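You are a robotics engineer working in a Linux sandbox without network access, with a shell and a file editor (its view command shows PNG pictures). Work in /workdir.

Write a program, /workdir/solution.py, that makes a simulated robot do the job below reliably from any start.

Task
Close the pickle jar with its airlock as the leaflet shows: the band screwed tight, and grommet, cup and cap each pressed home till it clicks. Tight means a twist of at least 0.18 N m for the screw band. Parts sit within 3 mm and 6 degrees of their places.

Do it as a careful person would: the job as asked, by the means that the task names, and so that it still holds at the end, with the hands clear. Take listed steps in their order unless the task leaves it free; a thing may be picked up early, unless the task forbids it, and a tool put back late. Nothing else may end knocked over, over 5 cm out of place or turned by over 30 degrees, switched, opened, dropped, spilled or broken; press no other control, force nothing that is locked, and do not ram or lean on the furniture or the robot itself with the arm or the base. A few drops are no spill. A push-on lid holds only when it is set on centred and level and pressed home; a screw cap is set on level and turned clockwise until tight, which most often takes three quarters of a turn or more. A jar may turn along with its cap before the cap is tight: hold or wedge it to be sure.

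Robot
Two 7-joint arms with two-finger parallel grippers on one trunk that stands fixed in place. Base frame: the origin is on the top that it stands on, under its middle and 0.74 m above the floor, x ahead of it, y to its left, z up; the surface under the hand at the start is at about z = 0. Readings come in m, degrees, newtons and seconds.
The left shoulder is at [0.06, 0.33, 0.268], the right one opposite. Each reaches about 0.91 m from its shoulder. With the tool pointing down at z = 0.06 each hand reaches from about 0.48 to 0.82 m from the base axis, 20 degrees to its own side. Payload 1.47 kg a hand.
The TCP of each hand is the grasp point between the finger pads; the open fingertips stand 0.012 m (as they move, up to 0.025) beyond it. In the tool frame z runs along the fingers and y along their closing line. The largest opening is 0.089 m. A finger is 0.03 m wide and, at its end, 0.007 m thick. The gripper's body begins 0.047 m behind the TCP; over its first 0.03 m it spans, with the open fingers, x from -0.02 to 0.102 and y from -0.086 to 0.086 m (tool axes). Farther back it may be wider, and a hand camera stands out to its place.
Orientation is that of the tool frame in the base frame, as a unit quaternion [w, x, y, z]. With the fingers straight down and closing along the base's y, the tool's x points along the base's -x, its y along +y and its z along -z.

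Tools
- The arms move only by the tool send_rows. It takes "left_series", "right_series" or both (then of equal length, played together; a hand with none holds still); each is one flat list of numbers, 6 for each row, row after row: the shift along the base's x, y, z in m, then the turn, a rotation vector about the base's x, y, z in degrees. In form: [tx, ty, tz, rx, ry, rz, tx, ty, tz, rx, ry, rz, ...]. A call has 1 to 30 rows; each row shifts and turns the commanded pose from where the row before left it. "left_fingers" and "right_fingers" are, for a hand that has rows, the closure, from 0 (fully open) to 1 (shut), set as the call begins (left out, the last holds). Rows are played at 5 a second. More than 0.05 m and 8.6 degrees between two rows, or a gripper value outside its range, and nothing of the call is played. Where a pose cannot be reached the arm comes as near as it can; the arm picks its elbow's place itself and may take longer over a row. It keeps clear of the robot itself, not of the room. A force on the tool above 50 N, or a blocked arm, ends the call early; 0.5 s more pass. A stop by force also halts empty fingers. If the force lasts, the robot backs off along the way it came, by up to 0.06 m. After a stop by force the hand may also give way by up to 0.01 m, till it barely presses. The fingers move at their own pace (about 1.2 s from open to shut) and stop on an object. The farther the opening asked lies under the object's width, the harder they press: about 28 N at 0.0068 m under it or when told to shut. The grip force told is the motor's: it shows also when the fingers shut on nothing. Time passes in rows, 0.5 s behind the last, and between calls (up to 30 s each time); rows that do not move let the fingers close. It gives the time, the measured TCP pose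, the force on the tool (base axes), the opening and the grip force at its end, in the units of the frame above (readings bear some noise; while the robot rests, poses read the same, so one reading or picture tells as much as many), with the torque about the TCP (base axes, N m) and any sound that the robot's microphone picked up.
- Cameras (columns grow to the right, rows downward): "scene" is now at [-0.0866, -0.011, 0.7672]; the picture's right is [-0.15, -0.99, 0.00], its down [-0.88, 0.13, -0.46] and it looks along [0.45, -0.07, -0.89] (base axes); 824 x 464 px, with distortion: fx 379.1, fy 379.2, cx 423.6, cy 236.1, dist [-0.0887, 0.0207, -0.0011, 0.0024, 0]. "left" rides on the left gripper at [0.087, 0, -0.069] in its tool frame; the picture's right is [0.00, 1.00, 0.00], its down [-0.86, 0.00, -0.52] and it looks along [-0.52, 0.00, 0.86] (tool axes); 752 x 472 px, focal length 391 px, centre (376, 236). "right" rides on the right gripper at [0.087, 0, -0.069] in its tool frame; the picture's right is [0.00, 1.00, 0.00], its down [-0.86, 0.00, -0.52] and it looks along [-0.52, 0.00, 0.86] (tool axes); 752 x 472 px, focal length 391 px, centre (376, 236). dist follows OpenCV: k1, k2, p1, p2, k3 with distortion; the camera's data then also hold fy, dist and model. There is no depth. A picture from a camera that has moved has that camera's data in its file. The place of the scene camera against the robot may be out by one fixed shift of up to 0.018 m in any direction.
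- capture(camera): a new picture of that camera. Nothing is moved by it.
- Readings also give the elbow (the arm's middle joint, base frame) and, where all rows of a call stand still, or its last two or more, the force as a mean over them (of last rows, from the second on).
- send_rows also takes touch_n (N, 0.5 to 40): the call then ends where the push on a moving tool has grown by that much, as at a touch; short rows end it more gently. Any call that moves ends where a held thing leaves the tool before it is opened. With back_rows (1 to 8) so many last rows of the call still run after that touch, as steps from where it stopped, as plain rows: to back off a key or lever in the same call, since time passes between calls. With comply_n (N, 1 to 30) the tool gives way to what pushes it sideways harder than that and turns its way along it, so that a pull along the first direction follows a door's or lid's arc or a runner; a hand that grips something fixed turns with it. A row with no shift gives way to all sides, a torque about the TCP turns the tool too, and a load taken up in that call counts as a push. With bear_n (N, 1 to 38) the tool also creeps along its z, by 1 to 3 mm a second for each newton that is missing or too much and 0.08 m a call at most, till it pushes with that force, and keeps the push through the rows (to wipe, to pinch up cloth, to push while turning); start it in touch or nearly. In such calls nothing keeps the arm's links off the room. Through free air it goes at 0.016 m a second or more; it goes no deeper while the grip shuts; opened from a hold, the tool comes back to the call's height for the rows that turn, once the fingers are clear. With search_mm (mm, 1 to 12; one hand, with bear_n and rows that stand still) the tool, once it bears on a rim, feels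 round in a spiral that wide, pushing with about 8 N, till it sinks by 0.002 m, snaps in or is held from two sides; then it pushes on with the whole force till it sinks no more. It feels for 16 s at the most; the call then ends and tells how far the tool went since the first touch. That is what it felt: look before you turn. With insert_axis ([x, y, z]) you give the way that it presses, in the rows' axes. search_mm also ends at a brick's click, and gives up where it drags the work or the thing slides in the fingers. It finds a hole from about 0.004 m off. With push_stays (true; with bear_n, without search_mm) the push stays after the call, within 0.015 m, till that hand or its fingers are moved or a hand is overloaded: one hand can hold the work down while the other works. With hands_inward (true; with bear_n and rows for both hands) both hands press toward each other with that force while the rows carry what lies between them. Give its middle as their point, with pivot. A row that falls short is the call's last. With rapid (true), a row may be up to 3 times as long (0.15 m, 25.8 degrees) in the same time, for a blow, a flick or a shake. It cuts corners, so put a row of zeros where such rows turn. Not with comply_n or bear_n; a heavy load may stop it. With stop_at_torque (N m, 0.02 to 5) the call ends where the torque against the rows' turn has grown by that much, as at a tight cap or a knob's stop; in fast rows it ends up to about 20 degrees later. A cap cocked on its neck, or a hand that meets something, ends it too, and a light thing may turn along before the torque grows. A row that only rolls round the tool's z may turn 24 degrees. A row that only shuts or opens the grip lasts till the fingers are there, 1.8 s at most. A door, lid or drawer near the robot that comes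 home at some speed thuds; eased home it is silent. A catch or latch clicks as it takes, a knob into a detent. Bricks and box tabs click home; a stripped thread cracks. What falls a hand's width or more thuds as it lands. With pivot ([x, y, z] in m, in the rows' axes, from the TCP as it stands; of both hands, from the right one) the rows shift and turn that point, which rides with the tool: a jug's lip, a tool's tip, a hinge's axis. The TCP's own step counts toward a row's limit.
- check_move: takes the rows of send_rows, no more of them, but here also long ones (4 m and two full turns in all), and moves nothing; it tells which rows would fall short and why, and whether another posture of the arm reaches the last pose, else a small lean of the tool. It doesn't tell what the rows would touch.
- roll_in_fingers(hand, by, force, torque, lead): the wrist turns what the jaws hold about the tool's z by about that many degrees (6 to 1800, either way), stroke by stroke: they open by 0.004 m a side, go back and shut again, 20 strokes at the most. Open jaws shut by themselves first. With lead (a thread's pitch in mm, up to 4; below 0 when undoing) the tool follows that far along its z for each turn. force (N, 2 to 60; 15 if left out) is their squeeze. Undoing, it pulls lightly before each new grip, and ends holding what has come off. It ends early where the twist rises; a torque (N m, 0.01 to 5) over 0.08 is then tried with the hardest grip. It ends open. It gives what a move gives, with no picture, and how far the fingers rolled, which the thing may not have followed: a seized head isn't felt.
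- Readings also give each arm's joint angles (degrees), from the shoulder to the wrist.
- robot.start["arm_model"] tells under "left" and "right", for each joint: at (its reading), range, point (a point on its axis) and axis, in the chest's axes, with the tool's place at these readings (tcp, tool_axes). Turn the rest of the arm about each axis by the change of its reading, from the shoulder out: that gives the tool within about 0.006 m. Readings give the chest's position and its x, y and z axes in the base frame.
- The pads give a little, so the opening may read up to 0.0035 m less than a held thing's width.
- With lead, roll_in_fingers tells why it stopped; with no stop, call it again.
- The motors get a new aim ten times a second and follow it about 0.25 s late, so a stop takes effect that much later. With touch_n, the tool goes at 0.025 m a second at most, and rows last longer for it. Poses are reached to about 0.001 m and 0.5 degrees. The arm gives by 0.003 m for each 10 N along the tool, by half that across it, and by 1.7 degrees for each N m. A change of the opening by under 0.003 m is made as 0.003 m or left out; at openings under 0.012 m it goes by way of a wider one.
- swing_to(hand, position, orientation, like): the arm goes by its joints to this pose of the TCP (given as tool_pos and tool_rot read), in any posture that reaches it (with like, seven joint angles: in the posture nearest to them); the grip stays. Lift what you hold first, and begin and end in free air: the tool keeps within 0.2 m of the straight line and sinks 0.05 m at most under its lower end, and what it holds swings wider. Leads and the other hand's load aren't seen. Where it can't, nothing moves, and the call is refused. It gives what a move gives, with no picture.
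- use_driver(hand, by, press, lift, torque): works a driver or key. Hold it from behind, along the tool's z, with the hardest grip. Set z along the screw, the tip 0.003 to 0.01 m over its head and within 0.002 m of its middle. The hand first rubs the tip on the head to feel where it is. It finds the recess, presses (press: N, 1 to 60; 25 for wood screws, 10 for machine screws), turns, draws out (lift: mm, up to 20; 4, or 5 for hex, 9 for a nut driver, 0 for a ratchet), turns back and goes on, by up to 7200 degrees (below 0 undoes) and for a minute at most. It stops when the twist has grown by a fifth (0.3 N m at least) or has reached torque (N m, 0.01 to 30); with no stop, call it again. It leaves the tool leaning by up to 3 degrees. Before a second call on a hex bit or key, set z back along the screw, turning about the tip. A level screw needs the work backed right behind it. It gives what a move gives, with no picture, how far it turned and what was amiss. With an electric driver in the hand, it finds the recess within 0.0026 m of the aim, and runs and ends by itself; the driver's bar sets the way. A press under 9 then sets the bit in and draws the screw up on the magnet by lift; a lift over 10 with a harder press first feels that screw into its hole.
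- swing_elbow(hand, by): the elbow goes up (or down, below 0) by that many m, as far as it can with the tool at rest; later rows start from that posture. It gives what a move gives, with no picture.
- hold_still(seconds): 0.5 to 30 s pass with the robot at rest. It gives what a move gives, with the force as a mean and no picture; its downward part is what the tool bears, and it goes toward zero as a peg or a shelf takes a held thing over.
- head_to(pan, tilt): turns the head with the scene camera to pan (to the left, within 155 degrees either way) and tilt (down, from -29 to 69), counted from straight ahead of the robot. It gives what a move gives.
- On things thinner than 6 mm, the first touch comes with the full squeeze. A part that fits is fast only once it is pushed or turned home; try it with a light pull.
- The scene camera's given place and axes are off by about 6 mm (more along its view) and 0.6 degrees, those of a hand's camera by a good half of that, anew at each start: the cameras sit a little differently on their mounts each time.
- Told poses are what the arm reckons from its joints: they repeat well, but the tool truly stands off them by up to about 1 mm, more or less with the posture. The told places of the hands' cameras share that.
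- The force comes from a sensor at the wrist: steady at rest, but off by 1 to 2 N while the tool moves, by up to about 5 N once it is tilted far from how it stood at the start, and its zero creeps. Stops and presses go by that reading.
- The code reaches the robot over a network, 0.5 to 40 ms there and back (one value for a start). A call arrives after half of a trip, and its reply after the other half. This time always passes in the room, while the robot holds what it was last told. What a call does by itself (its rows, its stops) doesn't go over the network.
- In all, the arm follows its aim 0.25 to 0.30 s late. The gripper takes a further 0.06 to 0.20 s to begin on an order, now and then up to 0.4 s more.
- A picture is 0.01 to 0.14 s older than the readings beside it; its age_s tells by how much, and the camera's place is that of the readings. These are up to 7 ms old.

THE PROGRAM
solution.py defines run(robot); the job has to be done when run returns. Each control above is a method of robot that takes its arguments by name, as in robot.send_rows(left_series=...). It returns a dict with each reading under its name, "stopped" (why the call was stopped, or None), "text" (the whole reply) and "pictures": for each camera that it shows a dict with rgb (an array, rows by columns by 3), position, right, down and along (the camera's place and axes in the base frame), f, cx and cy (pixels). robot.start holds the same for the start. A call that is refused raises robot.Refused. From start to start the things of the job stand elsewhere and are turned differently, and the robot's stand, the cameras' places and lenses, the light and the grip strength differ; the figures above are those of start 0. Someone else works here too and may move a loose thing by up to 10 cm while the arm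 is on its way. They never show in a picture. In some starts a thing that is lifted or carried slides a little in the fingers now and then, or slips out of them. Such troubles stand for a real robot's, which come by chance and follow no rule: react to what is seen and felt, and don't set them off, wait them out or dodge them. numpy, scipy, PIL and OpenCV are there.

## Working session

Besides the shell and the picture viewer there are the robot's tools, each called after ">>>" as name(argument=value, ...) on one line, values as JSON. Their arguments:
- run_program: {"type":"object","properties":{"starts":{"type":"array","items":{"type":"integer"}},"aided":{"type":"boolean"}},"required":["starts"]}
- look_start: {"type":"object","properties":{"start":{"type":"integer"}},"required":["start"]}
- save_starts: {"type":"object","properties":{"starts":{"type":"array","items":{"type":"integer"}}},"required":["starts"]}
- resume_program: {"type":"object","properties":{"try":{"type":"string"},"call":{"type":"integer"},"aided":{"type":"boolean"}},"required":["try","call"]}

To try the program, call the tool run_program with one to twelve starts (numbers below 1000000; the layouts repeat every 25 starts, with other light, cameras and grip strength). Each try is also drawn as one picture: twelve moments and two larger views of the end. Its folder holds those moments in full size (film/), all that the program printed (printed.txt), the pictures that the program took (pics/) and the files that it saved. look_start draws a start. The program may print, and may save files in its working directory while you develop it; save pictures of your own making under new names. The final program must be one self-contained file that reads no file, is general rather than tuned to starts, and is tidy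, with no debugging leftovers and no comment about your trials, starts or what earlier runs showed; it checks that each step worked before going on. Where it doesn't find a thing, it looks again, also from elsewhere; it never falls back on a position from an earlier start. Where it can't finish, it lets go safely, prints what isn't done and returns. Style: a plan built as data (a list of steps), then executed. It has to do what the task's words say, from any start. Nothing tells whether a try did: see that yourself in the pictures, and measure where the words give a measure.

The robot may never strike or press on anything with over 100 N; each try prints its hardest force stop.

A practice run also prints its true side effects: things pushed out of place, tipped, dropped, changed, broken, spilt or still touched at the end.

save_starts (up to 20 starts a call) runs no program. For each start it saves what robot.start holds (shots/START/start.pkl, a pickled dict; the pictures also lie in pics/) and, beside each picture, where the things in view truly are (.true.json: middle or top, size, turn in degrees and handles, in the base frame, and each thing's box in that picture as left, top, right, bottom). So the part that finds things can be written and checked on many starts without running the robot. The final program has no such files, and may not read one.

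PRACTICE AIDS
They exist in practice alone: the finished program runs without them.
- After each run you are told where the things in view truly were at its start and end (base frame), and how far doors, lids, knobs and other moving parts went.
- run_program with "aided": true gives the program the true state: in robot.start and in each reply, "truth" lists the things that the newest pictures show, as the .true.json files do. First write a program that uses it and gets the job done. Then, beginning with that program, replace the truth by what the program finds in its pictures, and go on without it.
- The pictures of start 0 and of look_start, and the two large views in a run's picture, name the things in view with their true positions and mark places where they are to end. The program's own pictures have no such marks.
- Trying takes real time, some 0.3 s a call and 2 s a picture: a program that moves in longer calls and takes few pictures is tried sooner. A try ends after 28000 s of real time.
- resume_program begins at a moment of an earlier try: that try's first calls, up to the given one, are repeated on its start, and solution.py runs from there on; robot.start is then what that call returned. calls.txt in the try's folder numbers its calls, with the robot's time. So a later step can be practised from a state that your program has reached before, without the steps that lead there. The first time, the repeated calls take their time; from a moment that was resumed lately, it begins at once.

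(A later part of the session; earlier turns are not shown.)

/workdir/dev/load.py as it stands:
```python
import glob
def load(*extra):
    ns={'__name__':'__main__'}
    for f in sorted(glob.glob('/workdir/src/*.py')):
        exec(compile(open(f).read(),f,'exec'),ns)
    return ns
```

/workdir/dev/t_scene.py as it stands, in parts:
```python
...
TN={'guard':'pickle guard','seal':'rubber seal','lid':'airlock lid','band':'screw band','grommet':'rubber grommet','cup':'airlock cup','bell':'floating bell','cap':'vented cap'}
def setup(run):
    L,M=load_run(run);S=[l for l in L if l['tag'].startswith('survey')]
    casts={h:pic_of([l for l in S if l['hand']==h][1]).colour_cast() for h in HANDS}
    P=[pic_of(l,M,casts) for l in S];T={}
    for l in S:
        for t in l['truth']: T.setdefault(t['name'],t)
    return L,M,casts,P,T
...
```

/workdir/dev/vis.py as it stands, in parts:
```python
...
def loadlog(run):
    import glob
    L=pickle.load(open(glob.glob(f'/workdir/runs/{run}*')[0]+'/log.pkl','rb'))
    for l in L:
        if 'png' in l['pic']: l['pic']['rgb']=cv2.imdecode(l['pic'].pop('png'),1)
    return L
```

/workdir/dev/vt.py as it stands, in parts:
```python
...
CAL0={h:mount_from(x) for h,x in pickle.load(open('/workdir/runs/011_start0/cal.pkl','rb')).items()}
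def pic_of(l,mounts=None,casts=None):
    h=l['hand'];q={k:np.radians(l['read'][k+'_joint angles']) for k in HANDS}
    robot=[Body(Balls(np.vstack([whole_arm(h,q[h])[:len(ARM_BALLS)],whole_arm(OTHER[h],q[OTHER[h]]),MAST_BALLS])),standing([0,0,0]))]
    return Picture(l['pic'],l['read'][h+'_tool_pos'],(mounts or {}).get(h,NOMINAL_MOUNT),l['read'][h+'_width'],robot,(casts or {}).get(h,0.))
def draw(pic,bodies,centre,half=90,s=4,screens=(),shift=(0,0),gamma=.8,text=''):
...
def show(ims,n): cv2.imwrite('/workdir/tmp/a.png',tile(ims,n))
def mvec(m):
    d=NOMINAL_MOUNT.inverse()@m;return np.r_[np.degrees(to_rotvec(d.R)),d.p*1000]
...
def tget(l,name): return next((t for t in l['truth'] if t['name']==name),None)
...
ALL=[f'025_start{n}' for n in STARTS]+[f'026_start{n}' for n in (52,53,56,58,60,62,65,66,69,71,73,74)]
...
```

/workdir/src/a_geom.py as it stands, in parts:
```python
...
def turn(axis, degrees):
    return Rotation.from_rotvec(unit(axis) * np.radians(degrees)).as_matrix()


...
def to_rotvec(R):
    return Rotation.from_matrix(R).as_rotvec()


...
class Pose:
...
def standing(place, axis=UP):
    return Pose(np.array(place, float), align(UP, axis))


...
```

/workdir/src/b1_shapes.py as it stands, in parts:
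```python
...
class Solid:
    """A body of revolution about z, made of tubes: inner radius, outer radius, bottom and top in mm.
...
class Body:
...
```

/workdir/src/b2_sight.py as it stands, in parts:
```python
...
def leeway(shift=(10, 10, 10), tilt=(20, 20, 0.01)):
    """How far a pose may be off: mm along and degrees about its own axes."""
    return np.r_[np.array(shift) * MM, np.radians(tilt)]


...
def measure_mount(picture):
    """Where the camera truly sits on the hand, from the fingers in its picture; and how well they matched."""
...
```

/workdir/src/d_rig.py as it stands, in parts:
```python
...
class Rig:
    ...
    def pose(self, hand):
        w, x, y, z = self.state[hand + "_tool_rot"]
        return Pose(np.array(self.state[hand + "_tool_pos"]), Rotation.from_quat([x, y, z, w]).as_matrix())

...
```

```bash
cd /workdir; cat dev/common.py; cat solution.py
```

```text
import sys,pickle,time
sys.path.insert(0,'/workdir/dev')
from load import load
globals().update({k:v for k,v in load().items() if not k.startswith('__')})
PARKQ=np.radians([-90,0,0,95,0,85,0])
CAMP=np.array([.087,0,-.069]);CAMA=np.array([-.518,0,.855])
def brief(rig,h):
    L=rig.state
    ex=' | '.join(l for l in rig.reply['text'].split('\n') if not l.startswith(('time_s','left_','right_','chest','head pan','left joints allow','right joints allow')))
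    return f"t={L['time_s']} p={L[h+'_tool_pos']} F={L[h+'_force']} M={L[h+'_moment']} w={L[h+'_width']} g={L[h+'_gripper_force']} {ex}"
def truth_obstacles(truth,skip=()):
    obs=[]
    for t in truth:
        if t['name'] in skip or 'yaw' not in t: continue
        c=np.array(t['centre']);R=turn(UP,t['yaw']);half=np.array(t['size'])/2
        if t['tilt']>5: half=np.array([half.max(),half.max(),(t['foot_top_z'][1]-t['foot_top_z'][0])/2])
        if 'leaflet' in t['name']:
            def f(P,c=c,R=R,half=half):
                L=(P-c)@R
                return np.maximum(box_distance(L,half),-(L[...,1]+half[1])*.9+(L[...,2]+half[2])*.35)
            obs.append(f)
        elif t['name']=='airlock board':
            obs.append(lambda P,c=c*[1,1,0],R=R:box_distance((P-c)@R,[.16,.04,.01]))
            k=c*[1,1,0]+R[:,0]*.045*np.sign(R[1,0])
            obs.append(lambda P,k=k:box_distance(P-k,[.013,.013,.024]))
        else: obs.append(lambda P,c=c,R=R,half=half:box_distance((P-c)@R,half))
    return obs
class Dev:
    def __init__(s,robot):
        s.rig=Rig(robot);s.log=[];s.rng=np.random.default_rng(0);s.truth={};s.frozen=set()
        s.note(robot.start)
    def note(s,r):
        for t in r.get('truth') or []:
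            if t['name'] not in s.frozen: s.truth[t['name']]=t
    def space(s,h,skip=()): return Space(h,truth_obstacles(s.truth.values(),skip),s.rig.posture(OTHER[h]))
    def goq(s,h,q):
        r=s.space(h).route(s.rig.posture(h),q,hand_balls(s.rig.width(h)),s.rng)
        return r is not None and s.rig.swing_through(h,r)
    def go(s,h,pose,margin=.008,maxcost=3):
        sp=s.space(h)
        if sp.tool_gap(pose,hand_balls(s.rig.width(h)))<margin: return False
        for c,q in sp.postures(pose,s.rig.posture(h)):
            if c<maxcost and s.goq(h,q): return True
        return False
    def cap(s,h,tag=''):
        r=s.rig.robot.capture(camera=h);s.note(r)
        pic=dict(r['pictures'][h]);pic['png']=cv2.imencode('.png',pic.pop('rgb'))[1]
        s.log.append(dict(tag=tag,hand=h,pic=pic,read={k:v for k,v in s.rig.state.items() if k not in('pictures','text','truth','arm_model')},truth=r.get('truth')))
    def save(s): pickle.dump(s.log,open('log.pkl','wb'))
def view(target,az,off,dist):
    R=turn(UP,az)@turn(EY,31-off)@TOOL_DOWN
    return Pose(np.array(target)-R@CAMA*dist-R@CAMP,R)
def down(az): return turn(UP,az)@TOOL_DOWN
def plan_line(d,h,a,b,skip=(),width=None,margin=.001):
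    """postures at a from which the line to b works"""
    sp=d.space(h,skip);out=[]
    balls=hand_balls(width if width is not None else d.rig.width(h))
    g=min(sp.tool_gap(a.toward(b,s),balls) for s in (0,.5,.8,1))
    if g<margin: return []
    for c,q in sp.postures(a,d.rig.posture(h)):
        P=follow_line(h,q,b)
        if P is not None and sp.arm_gap(P).min()>0: out.append((c+30*max(0,.01-g),q))
    return out
def best_line(d,hands,pairs,skip=(),width=None,margin=.001):
    o=[(c,h,q,a,b) for h in hands for a,b in pairs for c,q in plan_line(d,h,a,b,skip,width,margin)]
    return sorted(o,key=lambda x:x[0])
def dpick(d,name,tipz,wopen,wgrip,hands=HANDS,azs=range(0,360,15),centre=None,wthing=None):
    rig=d.rig;t=d.truth[name];c=np.array(t['centre'] if centre is None else centre,float)
    p=np.r_[c[:2],tipz+fingertip(wthing or wgrip)]
    pairs=[(Pose(p+[0,0,.05],down(az)),Pose(p,down(az))) for az in azs]
    for cost,h,q,a,b in best_line(d,hands,pairs,[name],wopen):
        rig.fingers(h,wopen)
        if not d.goq(h,q): continue
        rig.line(h,a);d.cap(h,name+'|hover')
        rig.line(h,b,.008);print(name,'down',brief(rig,h),(rig.pose(h).p-b.p)*1000)
        d.cap(h,name+'|open')
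        d.frozen.add(name);d.truth.pop(name)
        rig.fingers(h,wgrip);print(name,'grip',brief(rig,h))
        rig.line(h,a);d.cap(h,name+'|held');print(name,'up',brief(rig,h))
        return h,q,a,b
    raise RuntimeError('no pick '+name)
def tru(d,h,tag,*names):
    d.cap(h,tag);print('   truth',tag,[(t['name'],t['centre'],t['tilt'],t['yaw']) for t in d.log[-1]['truth'] if any(n in t['name'] for n in names)])
def over(d,h,xy,ztop,zlow,azs=range(0,360,30),R=None):
    pairs=[(Pose(np.r_[xy,ztop],r),Pose(np.r_[xy,zlow],r)) for r in ([down(az) for az in azs] if R is None else R)]
    for cost,h,q,a,b in best_line(d,[h],pairs,['pickle jar']):
        if d.goq(h,q):
            d.rig.line(h,a);return a,b
    raise RuntimeError('no way over')
def resume(robot,n=0):
    from layouts import truth
    d=Dev(robot);T=truth(n)
    for k,t in T.items(): d.truth.setdefault(k,t)
    return d
_sw=Rig.swing
def _swing(self,hand,q):
    pose = tool_pose(hand, q)
    x, y, z, w = Rotation.from_matrix(pose.R).as_quat()
    q0=self.posture(hand)
    try:
        reply = self.call("swing_to", hand=hand, position=as_list(pose.p), orientation=as_list([w, x, y, z]),like=as_list(np.degrees(q)))
    except self.robot.Refused as e:
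        print('REFUSED',np.degrees(q0).round(),np.degrees(q).round(),pose.p.round(3),str(e)[:300]);return False
    if reply['stopped']: print('STOPPED',reply['stopped'])
    if np.abs(self.posture(hand)-q).max()>.2: print('OFF',np.degrees(q0).round(),np.degrees(q).round(),np.degrees(self.posture(hand)).round())
    return reply["stopped"] is None
Rig.swing=_swing
import sys
sys.path.insert(0,'/workdir/dev')
from common import *
NAMES=['pickle guard','rubber seal','airlock lid','screw band','rubber grommet','airlock cup','floating bell','vented cap','pickle jar']
def run(robot):
    d=Dev(robot);rig=d.rig
    true_space=d.space
    unknown=[lambda P:P[...,2]-.15,lambda P:box_distance(P-[.56,0,0],[.2,.5,.267])]
    d.space=lambda h,skip=():Space(h,unknown,rig.posture(OTHER[h]))
    try:
        print('park',d.goq('right',PARKQ))
        for h,ys in (('left',(0,.22,.45)),('right',(-.55,-.33,-.1))):
            for k,y in enumerate(ys):
                ok=d.go(h,view([.29,y,0],0,12,.42));d.cap(h,f'survey|{y}')
                if not ok: print('survey fail',h,y)
                if k==1:
                    rig.fingers(h,.05);d.cap(h,'fingers');rig.fingers(h,OPEN)
            if h=='left': d.goq(h,PARKQ)
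        d.space=true_space
        for h in ('right','left'):
            for n in NAMES:
                if n not in d.truth: print('unseen',n);continue
                c=np.array(d.truth[n]['centre'])
                if n=='pickle jar': c=c+[0,0,.07]
                elif (n in NAMES[:4])!=(h=='left'): continue
                sp=d.space(h);o=[]
                for az in range(0,360,30):
                    for off in (10,35):
                        V=view(c,az,off,.19)
                        if sp.tool_gap(V,hand_balls(OPEN))>.015: o+=[(cc,az,off,q) for cc,q in sp.postures(V,rig.posture(h),1)]
                o.sort(key=lambda x:x[0]);got=[]
                for cc,az,off,q in o:
                    if all(abs((az-g+180)%360-180)>=90 for g in got) and d.goq(h,q):
                        d.cap(h,f'{n}|{off}|{az}');got.append(az)
                        if len(got)==2: break
                if len(got)<2: print(n,got)
            if h=='right': d.goq(h,PARKQ)
    finally: d.save()
```

View /workdir/start0/pics/000_scene.png

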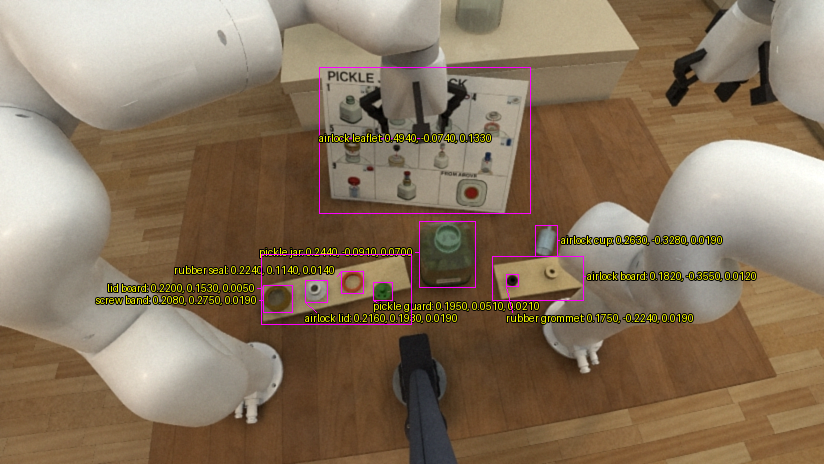

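```bash
cd /workdir/dev; cat tags.py; python3 - <<'E'
from vt import *
import glob
for r in sorted(glob.glob('/workdir/runs/0[12]*_start0')):
    try: L=loadlog(r.split('/')[-1])
    except Exception as e: continue
    if r[-10:-7]>='015': print(r[-10:],[(l['tag'],l['hand'][0]) for l in L])
E
cat vis.py | head -40
```

```text
from vis import *
import sys
L=loadlog(sys.argv[1])
tags=sys.argv[2].split(',');cy,hw,hh,s,n=[float(x) for x in sys.argv[3:8]];cy,hw,hh,n=int(cy),int(hw),int(hh),int(n)
ims=[]
for l in L:
    if l['tag'] in tags or tags==['*']:
        im=l['pic']['rgb'][cy-hh:cy+hh,376-hw:376+hw,::-1]
        im=cv2.resize(im,None,fx=s,fy=s,interpolation=cv2.INTER_CUBIC);im=(255*(im/255.)**.75).astype(np.uint8);cv2.putText(im,l['tag'],(3,15),0,.5,(255,255,255));ims.append(im)
cv2.imwrite('../tmp/a.png',tile(ims,n))
015_start0 [('scene', 's'), ('pickle guard|hover', 'l'), ('pickle guard|open', 'l'), ('pickle guard|held', 'l'), ('guard over', 'l'), ('guard near', 'l'), ('guard in', 'l'), ('guard out', 'l'), ('rubber seal|hover', 'l'), ('rubber seal|open', 'l'), ('rubber seal|held', 'l'), ('sq0.025', 'l'), ('sq0.02', 'l'), ('sq0.015', 'l'), ('sq0.01', 'l'), ('sq0', 'l'), ('seal over', 'l'), ('seal near', 'l'), ('seal in', 'l'), ('seal out', 'l'), ('airlock lid|hover', 'l'), ('airlock lid|open', 'l'), ('airlock lid|held', 'l'), ('lid over', 'l'), ('lid near', 'l'), ('lid in', 'l'), ('lid out', 'l'), ('screw band|hover', 'l'), ('screw band|open', 'l'), ('screw band|held', 'l'), ('band over', 'l'), ('band near', 'l'), ('band in', 'l')]
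016_start0 [('scene', 's'), ('w0.03|0', 'l'), ('w0.03|1', 'l'), ('w0.03|2', 'l'), ('w0.03|3', 'l'), ('w0.03|after', 'l'), ('w0.03|0', 'l'), ('w0.03|1', 'l'), ('w0.03|2', 'l'), ('w0.03|3', 'l'), ('w0.03|after', 'l'), ('w0.022|0', 'l'), ('w0.022|1', 'l'), ('w0.022|2', 'l'), ('w0.022|3', 'l'), ('w0.022|after', 'l'), ('w0|0', 'l'), ('w0|1', 'l'), ('w0|2', 'l'), ('w0|3', 'l'), ('w0|after', 'l'), ('wall30|open', 'l'), ('wall30|0', 'l'), ('wall30|1', 'l'), ('wall30|2', 'l'), ('wall30|3', 'l'), ('wall30|after', 'l'), ('wall15|open', 'l'), ('wall15|0', 'l'), ('wall15|1', 'l'), ('wall15|2', 'l'), ('wall15|3', 'l'), ('wall15|after', 'l')]
017_start0 [('scene', 's'), ('pickle guard|hover', 'l'), ('pickle guard|open', 'l'), ('pickle guard|held', 'l'), ('guard out', 'l'), ('rubber seal|hover', 'l'), ('rubber seal|open', 'l'), ('rubber seal|held', 'l'), ('seal over', 'l'), ('seal near', 'l'), ('seal in', 'l'), ('seal out', 'l'), ('airlock lid|hover', 'l'), ('airlock lid|open', 'l'), ('airlock lid|held', 'l'), ('lid over', 'l'), ('lid in', 'l'), ('lid out', 'l'), ('screw band|hover', 'l'), ('screw band|open', 'l'), ('screw band|held', 'l')]
018_start0 []
021_start0 [('band over', 'l'), ('band in', 'l'), ('roll0', 'l'), ('roll1', 'l'), ('roll2', 'l')]
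022_start0 [('roll0', 'l'), ('roll1', 'l'), ('band out', 'l'), ('rubber grommet|hover', 'r'), ('rubber grommet|open', 'r'), ('rubber grommet|held', 'r'), ('grommet over', 'r'), ('grommet near', 'r'), ('grommet in', 'r'), ('grommet searched', 'r'), ('grommet out', 'r')]
023_start0 [('pressed', 'r'), ('cup hover', 'r'), ('cup held', 'r'), ('cup over', 'r'), ('cup near', 'r')]
024_start0 [('touch', 'r'), ('searched', 'r'), ('bear15', 'r'), ('bear25', 'r'), ('bear35', 'r'), ('cup out', 'r'), ('floating bell|hover', 'r'), ('floating bell|open', 'r'), ('floating bell|held', 'r'), ('bell over', 'r'), ('bell near', 'r'), ('bell in', 'r'), ('bell out', 'r'), ('vented cap|hover', 'r'), ('vented cap|open', 'r'), ('vented cap|held', 'r'), ('cap over', 'r'), ('cap near', 'r'), ('cap in', 'r'), ('cap searched', 'r'), ('capbear15', 'r'), ('capbear25', 'r'), ('cap out', 'r')]
import pickle,cv2,numpy as np
def proj(pic,P):
    d=np.atleast_2d(P)-pic['position'];z=d@pic['along']
    return np.c_[pic['cx']+pic['f']*(d@pic['right'])/z,pic['cy']+pic['f']*(d@pic['down'])/z]
def tile(ims,n):
    ims=list(ims)
    while len(ims)%n: ims.append(np.zeros_like(ims[0]))
    return np.vstack([np.hstack(ims[i:i+n]) for i in range(0,len(ims),n)])
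def loadlog(run):
    import glob
    L=pickle.load(open(glob.glob(f'/workdir/runs/{run}*')[0]+'/log.pkl','rb'))
    for l in L:
        if 'png' in l['pic']: l['pic']['rgb']=cv2.imdecode(l['pic'].pop('png'),1)
    return L
```

```bash
cd /workdir/dev; cat > t_hand.py <<'E'
from vt import *
from t_scene import TN
np.set_printoptions(precision=1,suppress=True,linewidth=150)
rng=np.random.default_rng(1)
P={p.name:p for p in PARTS}
ims=[]
L0=[l for r in('015','017','021','022','023','024') for l in loadlog(r+'_start0')]
M={h:max((measure_mount(pic_of(l)) for l in L0 if l['hand']==h and 'hover' in l['tag']),key=lambda r:r[1])[0] for h in HANDS}
print({h:mvec(M[h]) for h in HANDS},{h:mvec(CAL0[h]) for h in HANDS})
for l in L0:
    w=l['tag'].split()
    if len(w)<2 or w[0] not in P or w[1] not in('over','near'): continue
    part=P[w[0]];t=tget(l,TN[part.name]);pic=pic_of(l,M)
    if t is None: print(l['tag'],'no truth');continue
    tool=pic.tool;c=np.array(t['centre'])
    shape=Solid(*part.shape.given,squash=min(1,(pic.width+.001)/(2*part.grips[0][2]*MM))) if part.squeeze<1 else part.shape
    y=tool.R[:,1];R=np.c_[np.cross(y,UP),y,UP];R=Rotation.from_matrix(R).as_matrix()
    out=[]
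    for k in range(4):
        p=c-((c-tool.p)@y)*y+R@(rng.normal(0,1.5,3)*[1,0,1]*MM)
        f=fit(Body(shape,Pose(p,turn(y,rng.normal(0,2))@R)),[pic],leeway((3,.3,3),(.3,4,.01)),reach=4*MM)
        out.append(np.r_[(f.pose.p-c)@R*1000,f.pose.tilt,f.support*10])
    print(l['tag'],'tilt',t['tilt'],'n',f.count,np.mean(out,0),'sd',np.std(out,0))
    if w[1]=='near' or part.name in('band',): ims.append(draw(pic,[Body(shape,f.pose)],c,110,1.8,text=l['tag']))
show(ims[:10],4)
E
python3 t_hand.py
```

```text
{'left': array([-0. , -0.1,  0.1,  1.6,  1.8, -3.5]), 'right': array([0.1, 0. , 0.4, 1.2, 1.8, 4.6])} {'left': array([ 0.2, -0.2,  0.1,  1.9,  2.4, -3.6]), 'right': array([ 0. , -0.1,  0.5,  1.6,  1.6,  4.5])}
guard over tilt 0 n 182 [ 0.4 -0.1  1.   2.   5.5] sd [0.2 0.  0.4 0.5 0.2]
guard near tilt 0 n 186 [ 0.3 -0.5  0.5  2.3  5.8] sd [0.2 0.  0.5 0.3 0. ]
seal over tilt 0 n 0 [-0.8 87.3  0.3  1.1  0. ] sd [0.6 0.  0.4 0.6 0. ]
seal near tilt 0 n 0 [ 0.9 85.9 -0.6  1.7  0. ] sd [0.5 0.  1.3 0.6 0. ]
lid over tilt 0 n 250 [ 0.3 -0.5 -1.2  1.7  5.8] sd [0.1 0.  0.1 0.  0. ]
lid near tilt 0 n 252 [ 0.4  0.3 -0.9  1.4  5.9] sd [0.1 0.  0.1 0.  0. ]
band over tilt 1 n 391 [ 0.2 -0.3  0.3  1.1  6.1] sd [0. 0. 0. 0. 0.]
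band near tilt 0 n 388 [ 0.3 -0.2 -0.1  0.7  6.7] sd [0.  0.  0.1 0.3 0.1]
seal over tilt 0 n 236 [ 2.4 -0.4 -2.7  2.5  6.7] sd [0.1 0.  0.1 0.  0. ]
seal near tilt 0 n 231 [ 2.  -0.7 -2.9  2.5  6.7] sd [0.1 0.  0.2 0.1 0. ]
lid over tilt 1 n 250 [ 1.  -0.3 -0.1  1.7  5.9] sd [0.1 0.  0.1 0.  0. ]
band over tilt 1 n 388 [ 0.1  0.3 -0.   1.2  5.3] sd [0.1 0.  0.1 0.2 0.1]
grommet over tilt 0 n 123 [ 1.9 -0.3 -2.4  1.6  4.9] sd [0.2 0.  0.2 0.  0.1]
grommet near tilt 1 n 131 [ 0.9 -0.2 -1.8  1.6  5.2] sd [0.1 0.  0.1 0.  0. ]
cup over tilt 0 n 307 [-0.8  0.3 -0.7  0.6  5.4] sd [0.  0.  0.1 0.7 0.3]
cup near tilt 0 n 304 [-0.4  0.3 -0.3  1.3  5.1] sd [0.2 0.  0.2 1.2 0.6]
bell over tilt 0 n 104 [ 0.3  0.4 -0.   1.8  7.8] sd [0.4 0.  0.4 0.9 0.2]
bell near tilt 1 n 104 [ 1.6  0.  -1.1  3.   7.7] sd [1.4 0.  1.5 0.9 0. ]
cap over tilt 1 n 239 [ 0.9 -0.3 -0.4  0.4  7.4] sd [0. 0. 0. 0. 0.]
cap near tilt 1 n 240 [ 0.8 -0.4  0.1  0.4  7.3] sd [0. 0. 0. 0. 0.]
```

View /workdir/tmp/a.png

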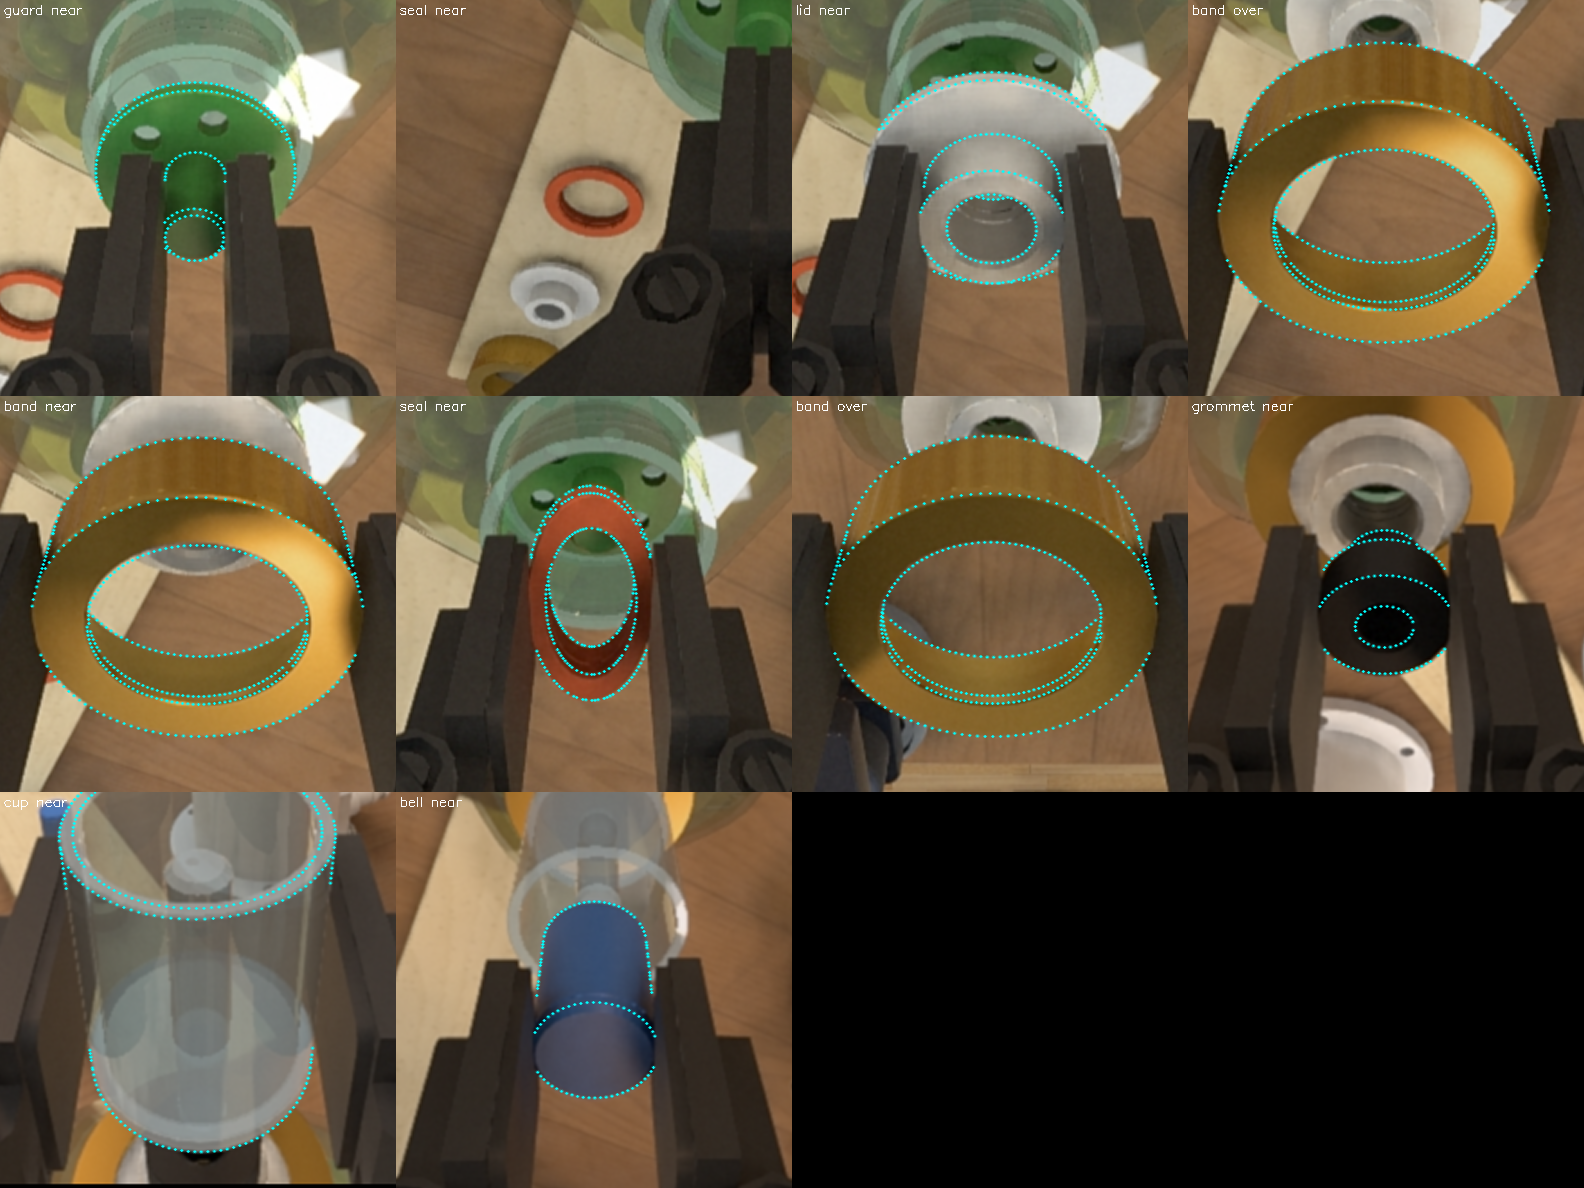

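```bash
cd /workdir/dev; cat > t2.py <<'E'
from vt import *
from t_scene import TN,setup
np.set_printoptions(precision=2,suppress=True,linewidth=150)
ims=[];D=[]
for run in ALL[::2]:
    L,M,casts,P,T=setup(run)
    for l in L:
        p=pic_of(l);D.append((np.array(l['pic']['position'])-p.camera.p)*1000)
    ls=[l for l in L if l['tag'].startswith('pickle jar')]
    if len(ls)<2: continue
    t=tget(ls[0],'pickle jar');c=np.array(t['centre'])*[1,1,0]+[0,0,.14-NECK.height/2]
    ps=[pic_of(l,M,casts) for l in ls]
    f=fit(Body(NECK,standing(c+[.003,-.002,0])),ps,leeway((6,6,1),(.01,.01,.01)),[],8*MM)
    print(run,(f.pose.p-c)*1000,f.support,f.count)
    ims.append(draw(ps[0],[Body(NECK,f.pose)],c,80,2,shift=f.shifts[0]))
D=np.array(D);print(np.abs(D).max(0),D.std(0),L[0]['pic'].keys(),L[0]['pic']['position'],L[0]['pic']['right'])
L0=loadlog('024_start0')
M={'right':measure_mount(pic_of([l for l in L0 if 'hover' in l['tag']][0]))[0]}
for l in L0:
    if l['tag'] in('cup out','bell over','bell near'):
        p=pic_of(l,M);t=tget(l,'airlock cup');s=Solid((0,4.3,0,60.5),(0,19,20.2,22.2),(17.2,19,20.2,68))
        f=fit(Body(s,standing(t['centre'])),[p],leeway((3,3,1),(1,1,.01)))
        print(l['tag'],(f.pose.p-t['centre'])*1000,f.support);ims.append(draw(p,[Body(s,f.pose)],f.pose.p+[0,0,.02],80,2))
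show(ims,4)
E
python3 t2.py
```

```text
025_start26 [ 0.33  0.59 -0.15] 0.8192789226074366 1036
025_start34 [ 0.46  0.49 -0.32] 0.789821108081284 1046
025_start39 [ 0.65  0.28 -0.75] 0.7668721071032321 1083
026_start52 [-0.08  0.49 -0.8 ] 0.7950162268220833 1040
026_start56 [ 0.5  -0.24 -0.26] 0.7719042043508321 1025
026_start60 [ 0.07  0.05 -0.62] 0.8192835853815621 1025
026_start69 [-0.02 -0.09 -0.43] 0.8085581333214429 1063
026_start73 [-0.61 -0.55 -0.38] 0.804400379981007 1051
[1.62 1.34 1.57] [0.76 0.67 0.29] dict_keys(['position', 'right', 'down', 'along', 'f', 'cx', 'cy', 'age_s', 'rgb']) [ 0.2  -0.    0.41] [ 0.  1. -0.]
cup out [-0.98 -0.97 -0.75] 0.5956123183613629
bell over [-0.57  0.25 -0.88] 0.49108645321102856
bell near [-0.63  0.77 -0.54] 0.4518796551483567
```

View /workdir/tmp/a.png

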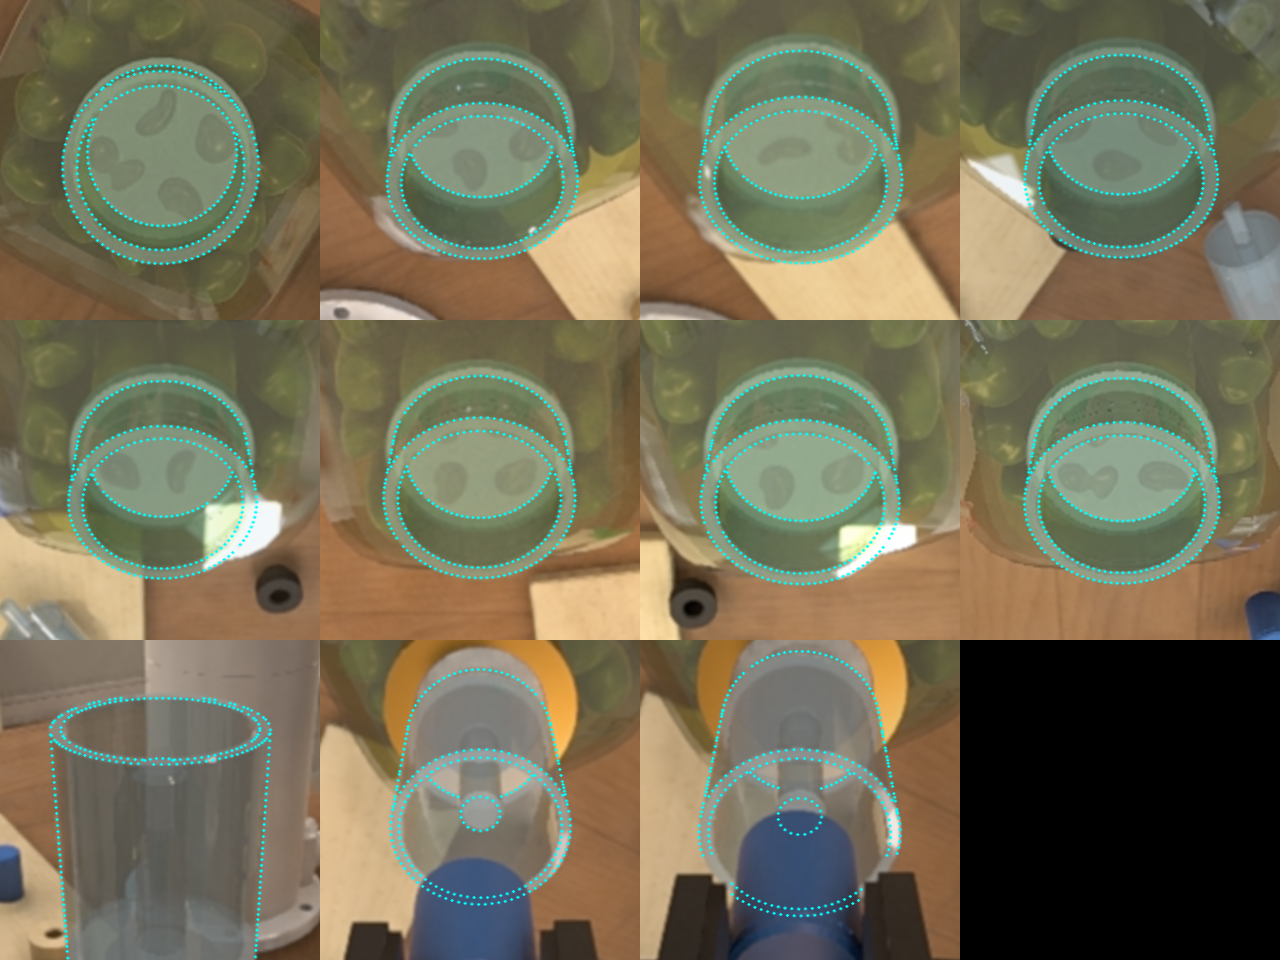

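```bash
cd /workdir/dev; cat > t2.py <<'E'
from vt import *
np.set_printoptions(precision=2,suppress=True,linewidth=150)
for run in ('025_start26','026_start60','024_start0'):
    L=loadlog(run)
    for l in L[:12:2]:
        p=pic_of(l);h=l['hand'];w,x,y,z=l['read'][h+'_tool_rot']
        R=Rotation.from_quat([x,y,z,w]).as_matrix()
        print(l['tag'],h,(np.array(l['pic']['position'])-p.camera.p)@p.tool.R*1000,np.degrees(to_rotvec(R.T@p.tool.R)),list(map(float,l['pic']['position'])),l['read'][h+'_tool_pos'])
print(list(map(float,l['pic']['right'])))
E
python3 t2.py
```

```text
survey|0 left [-1.2   0.08 -0.88] [ 0.12  0.01 -0.05] [0.2023, -0.0, 0.411] [0.2607, -0.0003, 0.3171]
fingers left [-1.11  0.17 -1.04] [ 0.07  0.03 -0.11] [0.203, 0.2202, 0.4111] [0.2614, 0.2198, 0.317]
survey|-0.55 right [ 1.39 -0.19 -0.8 ] [ 0.01 -0.01 -0.01] [0.2001, -0.5508, 0.4112] [0.2606, -0.5503, 0.3163]
fingers right [ 1.31  0.26 -0.66] [ 0.03 -0.03 -0.08] [0.1999, -0.3294, 0.4116] [0.2606, -0.3299, 0.317]
rubber grommet|10|0 right [ 1.18  0.09 -0.87] [ 0.    0.04 -0.09] [0.1776, -0.0373, 0.2069] [0.2341, -0.0374, 0.1097]
airlock cup|35|270 right [-0.07 -1.23 -1.22] [ 0.04 -0.08 -0.08] [0.29, 0.045, 0.1756] [0.2913, -0.0463, 0.1113]
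survey|0 left [-0.34 -0.49 -0.59] [-0.17  0.06  0.  ] [0.2018, -0.0013, 0.4108] [0.2608, -0.0003, 0.3167]
fingers left [-0.49 -0.42 -0.39] [-0.06  0.08 -0.03] [0.2023, 0.2198, 0.4109] [0.261, 0.2202, 0.3169]
survey|-0.55 right [ 0.95  0.51 -0.37] [-0.12  0.06  0.01] [0.2009, -0.5494, 0.4109] [0.2612, -0.5498, 0.3166]
fingers right [ 0.81  0.41 -0.45] [-0.07  0.02  0.07] [0.2008, -0.3295, 0.4109] [0.261, -0.3298, 0.3166]
rubber grommet|10|330 right [ 1.15  0.4  -0.02] [-0.03  0.11 -0.  ] [0.1825, -0.3205, 0.2063] [0.2313, -0.3495, 0.1099]
airlock cup|10|30 right [ 0.84  0.6  -0.79] [-0.08 -0.09 -0.  ] [0.2567, -0.4505, 0.2072] [0.3055, -0.4226, 0.1102]
touch right [0.91 0.01 0.72] [ 0.1  -0.01 -0.06] [0.2861, -0.0179, 0.2957] [0.252, -0.0775, 0.2082]
bear15 right [ 0.74 -0.15  0.72] [ 0.25 -0.05  0.06] [0.2863, -0.0159, 0.2758] [0.2508, -0.0769, 0.19]
bear35 right [0.73 0.18 1.23] [ 0.09 -0.01 -0.  ] [0.2863, -0.0157, 0.2733] [0.2509, -0.077, 0.1881]
floating bell|hover right [-0.65 -0.91 -0.87] [-0.04 -0.05 -0.1 ] [0.158, -0.306, 0.1792] [0.1814, -0.389, 0.1093]
floating bell|held right [-0.52 -0.59 -1.02] [-0.06 -0.04 -0.13] [0.1584, -0.3072, 0.1793] [0.1814, -0.3904, 0.1092]
bell near right [ 0.43  1.04 -0.97] [ 0.01  0.07 -0.14] [0.2866, -0.166, 0.3398] [0.2445, -0.0895, 0.2698]
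[-0.8693, -0.4943, -0.0026]
```

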